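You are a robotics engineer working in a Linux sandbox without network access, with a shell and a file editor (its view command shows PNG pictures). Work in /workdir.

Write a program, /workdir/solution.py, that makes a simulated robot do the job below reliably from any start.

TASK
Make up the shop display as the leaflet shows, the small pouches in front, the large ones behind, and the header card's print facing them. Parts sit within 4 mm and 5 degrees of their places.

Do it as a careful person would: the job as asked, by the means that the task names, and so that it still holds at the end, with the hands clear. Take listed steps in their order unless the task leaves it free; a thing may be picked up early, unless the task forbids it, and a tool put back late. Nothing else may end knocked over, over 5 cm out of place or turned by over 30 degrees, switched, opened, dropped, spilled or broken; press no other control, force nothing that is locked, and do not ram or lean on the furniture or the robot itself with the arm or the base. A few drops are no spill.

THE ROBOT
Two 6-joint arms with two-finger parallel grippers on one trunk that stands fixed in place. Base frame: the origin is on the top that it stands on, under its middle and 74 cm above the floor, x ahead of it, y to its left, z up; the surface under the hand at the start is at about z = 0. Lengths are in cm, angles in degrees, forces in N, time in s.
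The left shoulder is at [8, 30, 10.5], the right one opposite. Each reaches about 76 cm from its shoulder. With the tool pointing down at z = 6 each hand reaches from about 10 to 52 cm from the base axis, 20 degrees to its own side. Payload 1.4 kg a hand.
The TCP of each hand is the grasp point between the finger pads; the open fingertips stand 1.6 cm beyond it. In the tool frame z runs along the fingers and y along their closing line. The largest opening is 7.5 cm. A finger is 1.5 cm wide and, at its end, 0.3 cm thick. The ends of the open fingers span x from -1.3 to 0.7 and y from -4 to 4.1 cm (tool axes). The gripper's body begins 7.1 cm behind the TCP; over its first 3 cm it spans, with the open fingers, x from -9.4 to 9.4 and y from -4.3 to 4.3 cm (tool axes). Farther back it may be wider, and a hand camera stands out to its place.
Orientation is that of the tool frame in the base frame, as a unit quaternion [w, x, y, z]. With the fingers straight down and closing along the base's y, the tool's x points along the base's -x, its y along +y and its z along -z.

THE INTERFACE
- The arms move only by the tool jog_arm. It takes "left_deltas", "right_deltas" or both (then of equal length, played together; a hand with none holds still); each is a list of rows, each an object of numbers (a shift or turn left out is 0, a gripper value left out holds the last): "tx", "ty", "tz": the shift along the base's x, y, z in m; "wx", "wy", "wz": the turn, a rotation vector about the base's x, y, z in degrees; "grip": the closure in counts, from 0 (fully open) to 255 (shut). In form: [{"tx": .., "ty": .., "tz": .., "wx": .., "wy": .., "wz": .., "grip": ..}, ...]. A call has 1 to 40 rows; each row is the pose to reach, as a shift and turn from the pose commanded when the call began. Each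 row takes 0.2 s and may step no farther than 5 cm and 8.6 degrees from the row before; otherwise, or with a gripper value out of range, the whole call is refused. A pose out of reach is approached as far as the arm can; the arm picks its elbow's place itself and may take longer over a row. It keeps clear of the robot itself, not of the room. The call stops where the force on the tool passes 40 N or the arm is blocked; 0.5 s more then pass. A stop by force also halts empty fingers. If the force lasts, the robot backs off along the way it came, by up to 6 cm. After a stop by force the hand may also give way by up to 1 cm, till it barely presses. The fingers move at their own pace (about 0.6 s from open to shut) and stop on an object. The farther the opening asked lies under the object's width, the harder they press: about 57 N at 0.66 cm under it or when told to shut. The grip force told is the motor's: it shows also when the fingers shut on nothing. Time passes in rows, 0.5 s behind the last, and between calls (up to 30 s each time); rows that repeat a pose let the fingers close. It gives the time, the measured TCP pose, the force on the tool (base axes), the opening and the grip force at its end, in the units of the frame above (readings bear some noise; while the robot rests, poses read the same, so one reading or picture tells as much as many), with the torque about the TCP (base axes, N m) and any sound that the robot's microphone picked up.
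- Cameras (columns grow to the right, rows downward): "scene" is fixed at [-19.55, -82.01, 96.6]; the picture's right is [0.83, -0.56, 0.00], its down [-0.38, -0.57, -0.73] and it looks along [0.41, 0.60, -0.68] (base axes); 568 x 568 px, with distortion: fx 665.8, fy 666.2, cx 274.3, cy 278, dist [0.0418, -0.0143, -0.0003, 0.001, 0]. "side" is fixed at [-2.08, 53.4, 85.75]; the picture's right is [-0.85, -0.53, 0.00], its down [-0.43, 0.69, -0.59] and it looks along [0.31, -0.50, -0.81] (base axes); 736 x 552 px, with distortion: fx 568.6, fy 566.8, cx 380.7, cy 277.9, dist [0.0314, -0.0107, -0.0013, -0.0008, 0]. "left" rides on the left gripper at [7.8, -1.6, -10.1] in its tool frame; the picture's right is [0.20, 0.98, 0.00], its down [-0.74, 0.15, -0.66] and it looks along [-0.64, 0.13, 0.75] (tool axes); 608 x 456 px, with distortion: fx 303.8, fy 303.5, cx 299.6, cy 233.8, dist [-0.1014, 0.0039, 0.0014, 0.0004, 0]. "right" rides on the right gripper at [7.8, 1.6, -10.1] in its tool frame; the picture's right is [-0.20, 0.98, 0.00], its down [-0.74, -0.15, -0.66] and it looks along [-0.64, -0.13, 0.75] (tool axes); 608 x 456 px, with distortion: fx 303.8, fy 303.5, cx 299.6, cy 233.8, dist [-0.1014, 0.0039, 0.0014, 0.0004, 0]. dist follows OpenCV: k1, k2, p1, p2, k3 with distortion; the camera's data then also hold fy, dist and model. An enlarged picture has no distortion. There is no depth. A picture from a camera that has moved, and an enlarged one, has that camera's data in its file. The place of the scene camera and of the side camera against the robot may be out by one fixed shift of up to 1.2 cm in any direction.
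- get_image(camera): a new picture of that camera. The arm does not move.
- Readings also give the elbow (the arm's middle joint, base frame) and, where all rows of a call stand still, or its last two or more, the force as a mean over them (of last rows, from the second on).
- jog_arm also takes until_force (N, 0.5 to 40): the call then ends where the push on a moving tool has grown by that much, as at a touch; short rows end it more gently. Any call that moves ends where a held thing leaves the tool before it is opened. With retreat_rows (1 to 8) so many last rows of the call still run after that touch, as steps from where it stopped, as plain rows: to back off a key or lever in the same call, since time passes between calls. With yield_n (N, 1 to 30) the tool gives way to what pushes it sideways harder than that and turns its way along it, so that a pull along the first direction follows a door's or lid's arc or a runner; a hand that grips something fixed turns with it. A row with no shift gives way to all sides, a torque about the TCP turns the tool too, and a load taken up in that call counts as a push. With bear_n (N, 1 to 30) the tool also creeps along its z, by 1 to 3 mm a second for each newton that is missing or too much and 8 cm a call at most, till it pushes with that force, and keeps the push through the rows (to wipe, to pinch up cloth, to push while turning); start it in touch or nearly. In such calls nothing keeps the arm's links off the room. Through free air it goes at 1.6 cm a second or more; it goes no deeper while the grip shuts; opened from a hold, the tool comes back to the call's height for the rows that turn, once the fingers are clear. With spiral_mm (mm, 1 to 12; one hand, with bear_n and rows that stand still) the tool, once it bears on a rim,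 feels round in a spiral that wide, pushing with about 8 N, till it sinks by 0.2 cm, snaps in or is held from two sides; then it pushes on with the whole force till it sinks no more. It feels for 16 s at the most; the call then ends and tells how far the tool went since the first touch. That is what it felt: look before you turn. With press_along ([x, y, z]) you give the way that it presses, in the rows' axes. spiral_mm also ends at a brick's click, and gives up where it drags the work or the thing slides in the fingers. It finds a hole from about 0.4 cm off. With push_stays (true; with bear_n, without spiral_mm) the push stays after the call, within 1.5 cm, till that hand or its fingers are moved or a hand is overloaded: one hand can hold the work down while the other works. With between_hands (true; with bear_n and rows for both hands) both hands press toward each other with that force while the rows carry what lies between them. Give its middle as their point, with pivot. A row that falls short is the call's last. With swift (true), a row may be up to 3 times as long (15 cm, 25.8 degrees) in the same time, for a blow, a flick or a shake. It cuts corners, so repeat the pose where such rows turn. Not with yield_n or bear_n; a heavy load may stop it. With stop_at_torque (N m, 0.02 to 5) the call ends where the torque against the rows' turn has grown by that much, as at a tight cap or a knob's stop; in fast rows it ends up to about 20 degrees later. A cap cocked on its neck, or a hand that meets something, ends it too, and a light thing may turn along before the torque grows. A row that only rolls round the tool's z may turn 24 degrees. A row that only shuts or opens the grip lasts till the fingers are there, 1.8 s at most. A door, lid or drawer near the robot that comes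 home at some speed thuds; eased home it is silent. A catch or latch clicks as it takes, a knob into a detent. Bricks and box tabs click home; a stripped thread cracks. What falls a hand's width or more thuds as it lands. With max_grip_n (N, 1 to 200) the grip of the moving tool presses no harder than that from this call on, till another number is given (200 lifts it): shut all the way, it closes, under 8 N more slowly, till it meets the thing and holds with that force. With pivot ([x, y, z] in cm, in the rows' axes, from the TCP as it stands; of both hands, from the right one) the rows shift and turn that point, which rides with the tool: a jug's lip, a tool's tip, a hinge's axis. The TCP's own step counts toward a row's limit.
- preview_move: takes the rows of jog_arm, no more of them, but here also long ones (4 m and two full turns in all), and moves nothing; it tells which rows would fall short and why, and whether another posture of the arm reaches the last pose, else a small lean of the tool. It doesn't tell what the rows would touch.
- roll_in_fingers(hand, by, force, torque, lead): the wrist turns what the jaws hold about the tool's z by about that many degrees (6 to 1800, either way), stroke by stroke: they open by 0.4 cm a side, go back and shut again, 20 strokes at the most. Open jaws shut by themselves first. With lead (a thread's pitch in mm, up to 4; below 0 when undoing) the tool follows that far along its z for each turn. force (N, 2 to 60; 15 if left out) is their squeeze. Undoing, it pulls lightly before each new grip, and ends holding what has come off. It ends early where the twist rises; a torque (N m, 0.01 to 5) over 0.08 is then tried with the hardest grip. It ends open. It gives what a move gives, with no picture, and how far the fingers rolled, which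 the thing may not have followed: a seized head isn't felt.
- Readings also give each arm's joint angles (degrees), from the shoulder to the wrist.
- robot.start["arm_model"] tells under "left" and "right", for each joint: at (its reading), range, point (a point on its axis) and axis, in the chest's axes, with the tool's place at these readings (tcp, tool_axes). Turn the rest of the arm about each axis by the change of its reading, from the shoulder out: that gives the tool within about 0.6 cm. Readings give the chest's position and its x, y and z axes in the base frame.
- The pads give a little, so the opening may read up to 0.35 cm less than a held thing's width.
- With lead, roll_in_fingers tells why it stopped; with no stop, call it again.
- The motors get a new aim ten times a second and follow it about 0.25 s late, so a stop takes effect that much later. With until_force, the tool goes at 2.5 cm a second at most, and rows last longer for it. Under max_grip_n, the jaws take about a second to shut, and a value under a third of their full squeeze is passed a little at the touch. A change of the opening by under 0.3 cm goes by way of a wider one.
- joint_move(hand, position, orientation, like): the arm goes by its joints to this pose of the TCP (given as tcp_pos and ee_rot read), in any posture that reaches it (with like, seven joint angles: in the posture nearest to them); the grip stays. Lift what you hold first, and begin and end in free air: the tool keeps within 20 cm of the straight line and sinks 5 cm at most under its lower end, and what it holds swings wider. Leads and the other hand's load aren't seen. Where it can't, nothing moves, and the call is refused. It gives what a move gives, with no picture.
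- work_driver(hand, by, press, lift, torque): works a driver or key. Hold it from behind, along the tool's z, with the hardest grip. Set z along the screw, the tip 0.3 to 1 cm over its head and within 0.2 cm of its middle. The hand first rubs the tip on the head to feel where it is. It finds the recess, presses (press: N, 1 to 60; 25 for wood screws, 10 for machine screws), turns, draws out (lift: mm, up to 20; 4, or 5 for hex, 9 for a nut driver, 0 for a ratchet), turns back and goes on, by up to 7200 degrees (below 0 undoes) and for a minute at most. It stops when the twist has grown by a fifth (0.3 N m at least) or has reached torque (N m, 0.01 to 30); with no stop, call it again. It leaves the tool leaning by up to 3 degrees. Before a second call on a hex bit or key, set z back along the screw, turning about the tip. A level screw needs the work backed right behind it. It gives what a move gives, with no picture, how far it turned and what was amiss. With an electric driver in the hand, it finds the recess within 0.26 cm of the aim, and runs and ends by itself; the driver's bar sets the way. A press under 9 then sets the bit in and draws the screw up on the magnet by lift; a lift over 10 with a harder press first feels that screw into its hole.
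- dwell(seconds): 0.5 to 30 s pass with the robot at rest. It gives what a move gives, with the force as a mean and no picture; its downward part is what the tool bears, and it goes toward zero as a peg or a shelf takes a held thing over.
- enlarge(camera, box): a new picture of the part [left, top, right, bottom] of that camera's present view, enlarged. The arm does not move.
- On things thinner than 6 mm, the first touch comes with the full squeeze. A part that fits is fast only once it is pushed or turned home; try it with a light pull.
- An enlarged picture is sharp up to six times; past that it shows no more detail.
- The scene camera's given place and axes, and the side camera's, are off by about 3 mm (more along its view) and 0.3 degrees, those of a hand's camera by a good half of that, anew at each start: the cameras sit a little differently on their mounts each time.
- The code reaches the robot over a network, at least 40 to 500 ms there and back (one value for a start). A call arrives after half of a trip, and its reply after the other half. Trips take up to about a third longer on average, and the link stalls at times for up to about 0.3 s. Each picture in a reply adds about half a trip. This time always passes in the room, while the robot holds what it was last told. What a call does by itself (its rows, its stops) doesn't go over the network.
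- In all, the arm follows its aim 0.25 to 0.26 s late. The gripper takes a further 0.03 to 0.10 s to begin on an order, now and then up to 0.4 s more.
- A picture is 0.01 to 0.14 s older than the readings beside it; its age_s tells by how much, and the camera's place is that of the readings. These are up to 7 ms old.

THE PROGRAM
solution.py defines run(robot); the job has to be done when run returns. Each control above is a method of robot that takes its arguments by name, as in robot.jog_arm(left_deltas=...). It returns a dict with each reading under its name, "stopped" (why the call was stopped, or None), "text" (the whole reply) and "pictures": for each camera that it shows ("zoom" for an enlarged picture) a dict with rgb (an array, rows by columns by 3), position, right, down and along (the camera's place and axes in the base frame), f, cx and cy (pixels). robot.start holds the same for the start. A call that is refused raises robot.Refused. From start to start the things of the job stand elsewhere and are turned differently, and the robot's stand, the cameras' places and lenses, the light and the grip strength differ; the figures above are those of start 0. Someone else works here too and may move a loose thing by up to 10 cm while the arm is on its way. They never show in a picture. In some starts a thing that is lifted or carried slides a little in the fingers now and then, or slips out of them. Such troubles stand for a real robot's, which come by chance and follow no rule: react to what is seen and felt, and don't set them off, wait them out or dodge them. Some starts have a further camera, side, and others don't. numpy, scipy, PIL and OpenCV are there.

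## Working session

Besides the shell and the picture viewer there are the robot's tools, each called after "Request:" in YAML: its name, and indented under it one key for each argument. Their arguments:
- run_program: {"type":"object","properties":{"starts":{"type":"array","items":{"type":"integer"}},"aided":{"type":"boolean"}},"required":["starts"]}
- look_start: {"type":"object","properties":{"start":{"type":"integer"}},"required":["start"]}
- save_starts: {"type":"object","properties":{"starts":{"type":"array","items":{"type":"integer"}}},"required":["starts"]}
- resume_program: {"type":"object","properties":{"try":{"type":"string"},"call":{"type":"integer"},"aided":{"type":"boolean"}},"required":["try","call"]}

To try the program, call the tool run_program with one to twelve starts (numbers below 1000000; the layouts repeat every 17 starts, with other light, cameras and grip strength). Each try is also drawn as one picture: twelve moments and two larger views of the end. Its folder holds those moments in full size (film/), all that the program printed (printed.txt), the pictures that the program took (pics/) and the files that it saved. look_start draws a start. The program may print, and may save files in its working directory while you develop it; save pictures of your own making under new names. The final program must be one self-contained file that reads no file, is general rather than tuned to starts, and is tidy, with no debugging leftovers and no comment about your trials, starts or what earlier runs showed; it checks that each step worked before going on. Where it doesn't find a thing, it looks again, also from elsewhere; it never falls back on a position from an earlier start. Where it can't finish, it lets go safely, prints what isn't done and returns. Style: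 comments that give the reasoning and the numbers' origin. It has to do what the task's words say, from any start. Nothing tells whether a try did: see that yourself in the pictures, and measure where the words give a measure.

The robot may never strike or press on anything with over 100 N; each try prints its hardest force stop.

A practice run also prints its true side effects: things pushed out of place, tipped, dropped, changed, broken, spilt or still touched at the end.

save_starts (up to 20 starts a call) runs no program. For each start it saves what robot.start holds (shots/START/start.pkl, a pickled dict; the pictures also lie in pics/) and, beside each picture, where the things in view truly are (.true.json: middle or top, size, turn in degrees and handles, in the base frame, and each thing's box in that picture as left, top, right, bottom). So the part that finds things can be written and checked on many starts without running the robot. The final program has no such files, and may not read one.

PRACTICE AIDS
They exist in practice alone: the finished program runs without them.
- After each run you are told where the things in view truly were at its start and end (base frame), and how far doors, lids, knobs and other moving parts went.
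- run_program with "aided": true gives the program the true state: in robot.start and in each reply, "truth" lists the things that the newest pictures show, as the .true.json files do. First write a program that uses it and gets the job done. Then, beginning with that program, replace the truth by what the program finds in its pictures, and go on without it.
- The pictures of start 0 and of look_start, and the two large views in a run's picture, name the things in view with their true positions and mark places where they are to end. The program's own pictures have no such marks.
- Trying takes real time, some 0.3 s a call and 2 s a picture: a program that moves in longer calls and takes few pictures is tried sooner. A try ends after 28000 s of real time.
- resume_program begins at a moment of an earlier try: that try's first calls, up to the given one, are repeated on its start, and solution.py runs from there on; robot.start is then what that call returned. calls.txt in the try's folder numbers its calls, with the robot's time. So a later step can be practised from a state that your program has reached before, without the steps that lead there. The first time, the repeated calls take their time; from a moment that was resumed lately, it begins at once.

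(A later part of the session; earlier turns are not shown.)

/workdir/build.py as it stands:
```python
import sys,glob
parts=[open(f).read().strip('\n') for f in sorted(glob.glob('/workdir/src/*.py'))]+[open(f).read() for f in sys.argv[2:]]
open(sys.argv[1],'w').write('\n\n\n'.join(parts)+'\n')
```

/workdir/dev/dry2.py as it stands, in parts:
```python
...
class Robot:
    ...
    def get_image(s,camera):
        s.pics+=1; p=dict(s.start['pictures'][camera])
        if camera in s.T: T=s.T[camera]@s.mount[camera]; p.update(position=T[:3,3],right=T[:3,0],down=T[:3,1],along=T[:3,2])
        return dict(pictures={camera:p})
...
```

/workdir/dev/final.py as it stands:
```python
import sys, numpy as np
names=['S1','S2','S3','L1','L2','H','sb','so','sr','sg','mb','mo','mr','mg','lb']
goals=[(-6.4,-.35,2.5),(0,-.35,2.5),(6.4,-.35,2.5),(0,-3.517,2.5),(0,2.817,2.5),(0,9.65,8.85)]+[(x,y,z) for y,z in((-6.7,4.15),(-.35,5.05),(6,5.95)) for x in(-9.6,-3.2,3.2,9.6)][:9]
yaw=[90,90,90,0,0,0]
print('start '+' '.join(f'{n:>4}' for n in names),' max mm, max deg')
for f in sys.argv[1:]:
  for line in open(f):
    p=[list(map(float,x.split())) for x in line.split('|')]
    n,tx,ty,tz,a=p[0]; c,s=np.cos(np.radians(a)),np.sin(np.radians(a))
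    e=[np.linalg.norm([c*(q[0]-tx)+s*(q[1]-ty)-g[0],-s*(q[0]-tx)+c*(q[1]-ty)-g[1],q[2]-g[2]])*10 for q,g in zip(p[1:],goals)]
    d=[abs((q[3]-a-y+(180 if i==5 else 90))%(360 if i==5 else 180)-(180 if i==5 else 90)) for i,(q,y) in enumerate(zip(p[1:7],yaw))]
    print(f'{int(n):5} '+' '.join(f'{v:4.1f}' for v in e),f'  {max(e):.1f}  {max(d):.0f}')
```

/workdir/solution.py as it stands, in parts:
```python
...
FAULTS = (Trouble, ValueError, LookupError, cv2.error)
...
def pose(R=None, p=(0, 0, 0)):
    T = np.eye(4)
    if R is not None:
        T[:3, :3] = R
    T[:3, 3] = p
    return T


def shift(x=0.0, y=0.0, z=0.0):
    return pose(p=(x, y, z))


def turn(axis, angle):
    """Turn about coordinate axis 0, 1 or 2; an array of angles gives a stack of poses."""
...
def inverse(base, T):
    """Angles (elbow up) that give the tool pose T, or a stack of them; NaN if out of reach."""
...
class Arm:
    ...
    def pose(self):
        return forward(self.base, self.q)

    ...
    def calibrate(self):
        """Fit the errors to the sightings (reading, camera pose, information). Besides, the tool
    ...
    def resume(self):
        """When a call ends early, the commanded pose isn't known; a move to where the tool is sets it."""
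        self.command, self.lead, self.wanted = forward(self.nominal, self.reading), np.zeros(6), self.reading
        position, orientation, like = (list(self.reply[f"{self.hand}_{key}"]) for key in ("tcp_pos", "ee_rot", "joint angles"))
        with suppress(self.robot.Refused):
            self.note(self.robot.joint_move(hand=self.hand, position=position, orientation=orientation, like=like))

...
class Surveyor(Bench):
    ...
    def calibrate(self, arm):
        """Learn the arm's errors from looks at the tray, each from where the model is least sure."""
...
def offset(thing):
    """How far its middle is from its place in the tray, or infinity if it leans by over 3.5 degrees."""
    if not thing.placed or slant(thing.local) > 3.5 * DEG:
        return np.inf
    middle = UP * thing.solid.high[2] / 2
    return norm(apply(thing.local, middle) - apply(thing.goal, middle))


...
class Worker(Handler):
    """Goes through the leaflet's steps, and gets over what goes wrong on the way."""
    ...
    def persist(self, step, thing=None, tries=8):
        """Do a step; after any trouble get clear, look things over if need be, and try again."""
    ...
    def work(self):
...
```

View /workdir/w/final/c.png

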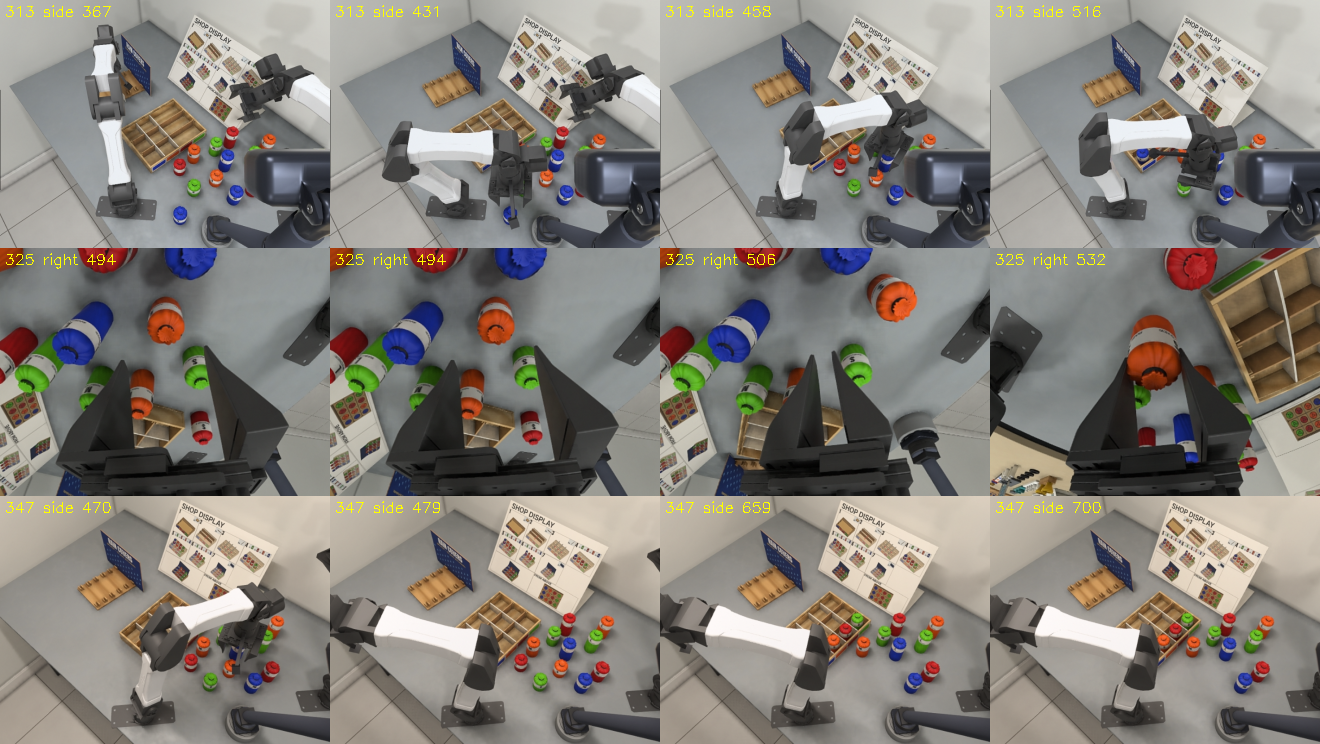

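```bash
cd /workdir; sed -n 426,435p runs/033_start313/calls.txt | cut -c1-80; cat > exp/res313.py <<'EOF'


def run(robot):
    r = dict(robot.dwell(seconds=0.5))
    r["pictures"] = {c: robot.get_image(camera=c)["pictures"][c] for c in ("scene", "side", "left", "right")}
    robot.start = r
    w = Worker(robot)
    for arm in w.arms:
        arm.home = inverse(arm.nominal, shift(39.5, 30 * arm.side, 11.5) @ turn(1, np.pi))
        arm.resume()
        arm.calibrate()
    for c in w.cards[:5]:
        c.carrier, c.local = w.tray, c.goal
    w.persist(lambda: None)
    print("small blue found at", w.pouches[0].known and w.pouches[0].pose[:2, 3].round(1))
    with suppress(GiveUp, *FAULTS):
        w.work()
    print("undone:", [t.name for t in w.order if offset(t) > 0.4])
EOF
python build.py solution.py exp/res313.py && python -c "import solution"
```

```text
426 589.2 s enlarge
427 601.8 s jog_arm
428 601.9 s get_image
429 608.5 s jog_arm
430 608.6 s get_image
431 615.7 s jog_arm
432 615.8 s get_image
433 624.1 s jog_arm
434 624.2 s get_image
435 633.1 s jog_arm
```

Request:
resume_program:
  try: "033_start313"
  call: 431
  aided: false

```text
start 313: the program ran to its end; ended at 1739 s after 783 calls; force stops 0; side effects: none; picture: runs/035_start313/film.png
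truly, at the start (base frame, cm): display tray middle [36.0, 20.6, 2.2], turned -47.0 degrees; short divider middle [55.2, 50.2, 2.7], turned -142.0 degrees; short divider middle [57.4, 47.4, 2.7], turned -142.0 degrees; short divider middle [59.6, 44.5, 2.7], turned -142.0 degrees; long divider middle [61.8, 41.7, 2.7], turned -142.0 degrees; long divider middle [64.0, 38.8, 2.7], turned -142.0 degrees; header card middle [66.4, 35.7, 9.1], turned -142.0 degrees; small blue pouch middle [3.9, 11.9, 3.6], turned -103.0 degrees; small orange pouch middle [17.9, 0.3, 3.6], turned -130.0 degrees; small red pouch middle [21.1, 13.2, 3.6], turned -148.0 degrees; small green pouch middle [13.7, 7.8, 3.6], turned -94.0 degrees; medium blue pouch middle [11.8, -5.8, 4.5], turned -103.0 degrees; medium orange pouch middle [26.4, 8.4, 4.5], turned -126.0 degrees; medium red pouch middle [15.3, -12.3, 4.5], turned -142.0 degrees; medium green pouch middle [30.2, 0.4, 4.5], turned -115.0 degrees; large blue pouch middle [24.0, -3.1, 5.4], turned -136.0 degrees
truly, at the end (base frame, cm): display tray middle [36.0, 20.7, 2.2], turned -47.0 degrees; short divider middle [31.4, 25.2, 2.5], turned -137.0 degrees; short divider middle [35.7, 20.4, 2.5], turned -137.0 degrees; short divider middle [40.1, 15.8, 2.5], turned -137.0 degrees; long divider middle [33.3, 18.3, 2.5], turned 133.0 degrees; long divider middle [38.1, 22.6, 2.5], turned 133.0 degrees; header card middle [42.9, 27.3, 8.9], turned -47.0 degrees; small blue pouch middle [24.5, 23.3, 4.2], turned 81.0 degrees; small orange pouch middle [28.8, 18.6, 4.2], turned -103.0 degrees; small red pouch middle [33.3, 13.9, 4.2], turned 165.0 degrees; small green pouch middle [37.6, 9.2, 4.2], turned -81.0 degrees; medium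 blue pouch middle [29.0, 27.5, 5.1], turned -15.0 degrees; medium orange pouch middle [33.4, 22.9, 5.1], turned -54.0 degrees; medium red pouch middle [37.8, 18.2, 5.1], turned -10.0 degrees; medium green pouch middle [42.1, 13.4, 5.1], turned -117.0 degrees; large blue pouch middle [33.9, 31.8, 6.0], turned -108.0 degrees
small blue found at [-2.7 18.5]
the left arm fell short; trying again
something has been moved; trying again
something has been moved; trying again
something has been moved; trying again
undone: []
```

```bash
cd /workdir && cp w/solution_034.py solution.py && for d in runs/034_start*; do cmp solution.py $d/solution.py || echo DIFF $d; done; echo compared; python -c "import solution; print(callable(solution.run))"; grep -c "^def run" solution.py; grep -n -E "open\(|pickle|json|truth|imwrite|imread|/workdir|import os" solution.py; grep -n "print(" solution.py; tail -11 solution.py
echo "313 36.0 20.7 2.2 -47 | 31.4 25.2 2.5 -137 | 35.7 20.4 2.5 -137 | 40.1 15.8 2.5 -137 | 33.3 18.3 2.5 133 | 38.1 22.6 2.5 133 | 42.9 27.3 8.9 -47 | 24.5 23.3 4.2 | 28.8 18.6 4.2 | 33.3 13.9 4.2 | 37.6 9.2 4.2 | 29.0 27.5 5.1 | 33.4 22.9 5.1 | 37.8 18.2 5.1 | 42.1 13.4 5.1 | 33.9 31.8 6.0" > w/final/035.txt; python dev/final.py w/final/035.txt | tail -1; timeout 200 python dev/measure_end.py 035 | head -1; cat runs/034_start*/printed.txt | sort | uniq -c; grep -l "trying again" runs/034_start*/printed.txt | wc -l
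```

```text
compared
True
1
2358:                print(f"{trouble}; trying again" if attempt < tries - 1 else trouble)
2437:        print("Not done:", ", ".join(undone))
2439:        print("The display is made up.")

def run(robot):
    worker = Worker(robot)
    with suppress(GiveUp, *FAULTS):
        worker.work()
    undone = [thing.name for thing in worker.order if offset(thing) > 0.4]
    if undone:
        worker.let_go_safely()
        print("Not done:", ", ".join(undone))
    else:
        print("The display is made up.")
  313  0.6  0.8  0.2  1.3  0.5  1.7  1.7  1.8  1.2  1.1  2.0  2.0  1.6  2.0  0.8   2.0  0
313 4 views | large o/r/g off mm [1.8 1.4 1.5] lean [0.2 0.1 0.2] fit [0.92 0.93 0.9 ] | method error on 9 known: max 1.4
     12 The display is made up.
     25 something has been moved; trying again
      1 the fingers missed the small orange pouch; trying again
9
```

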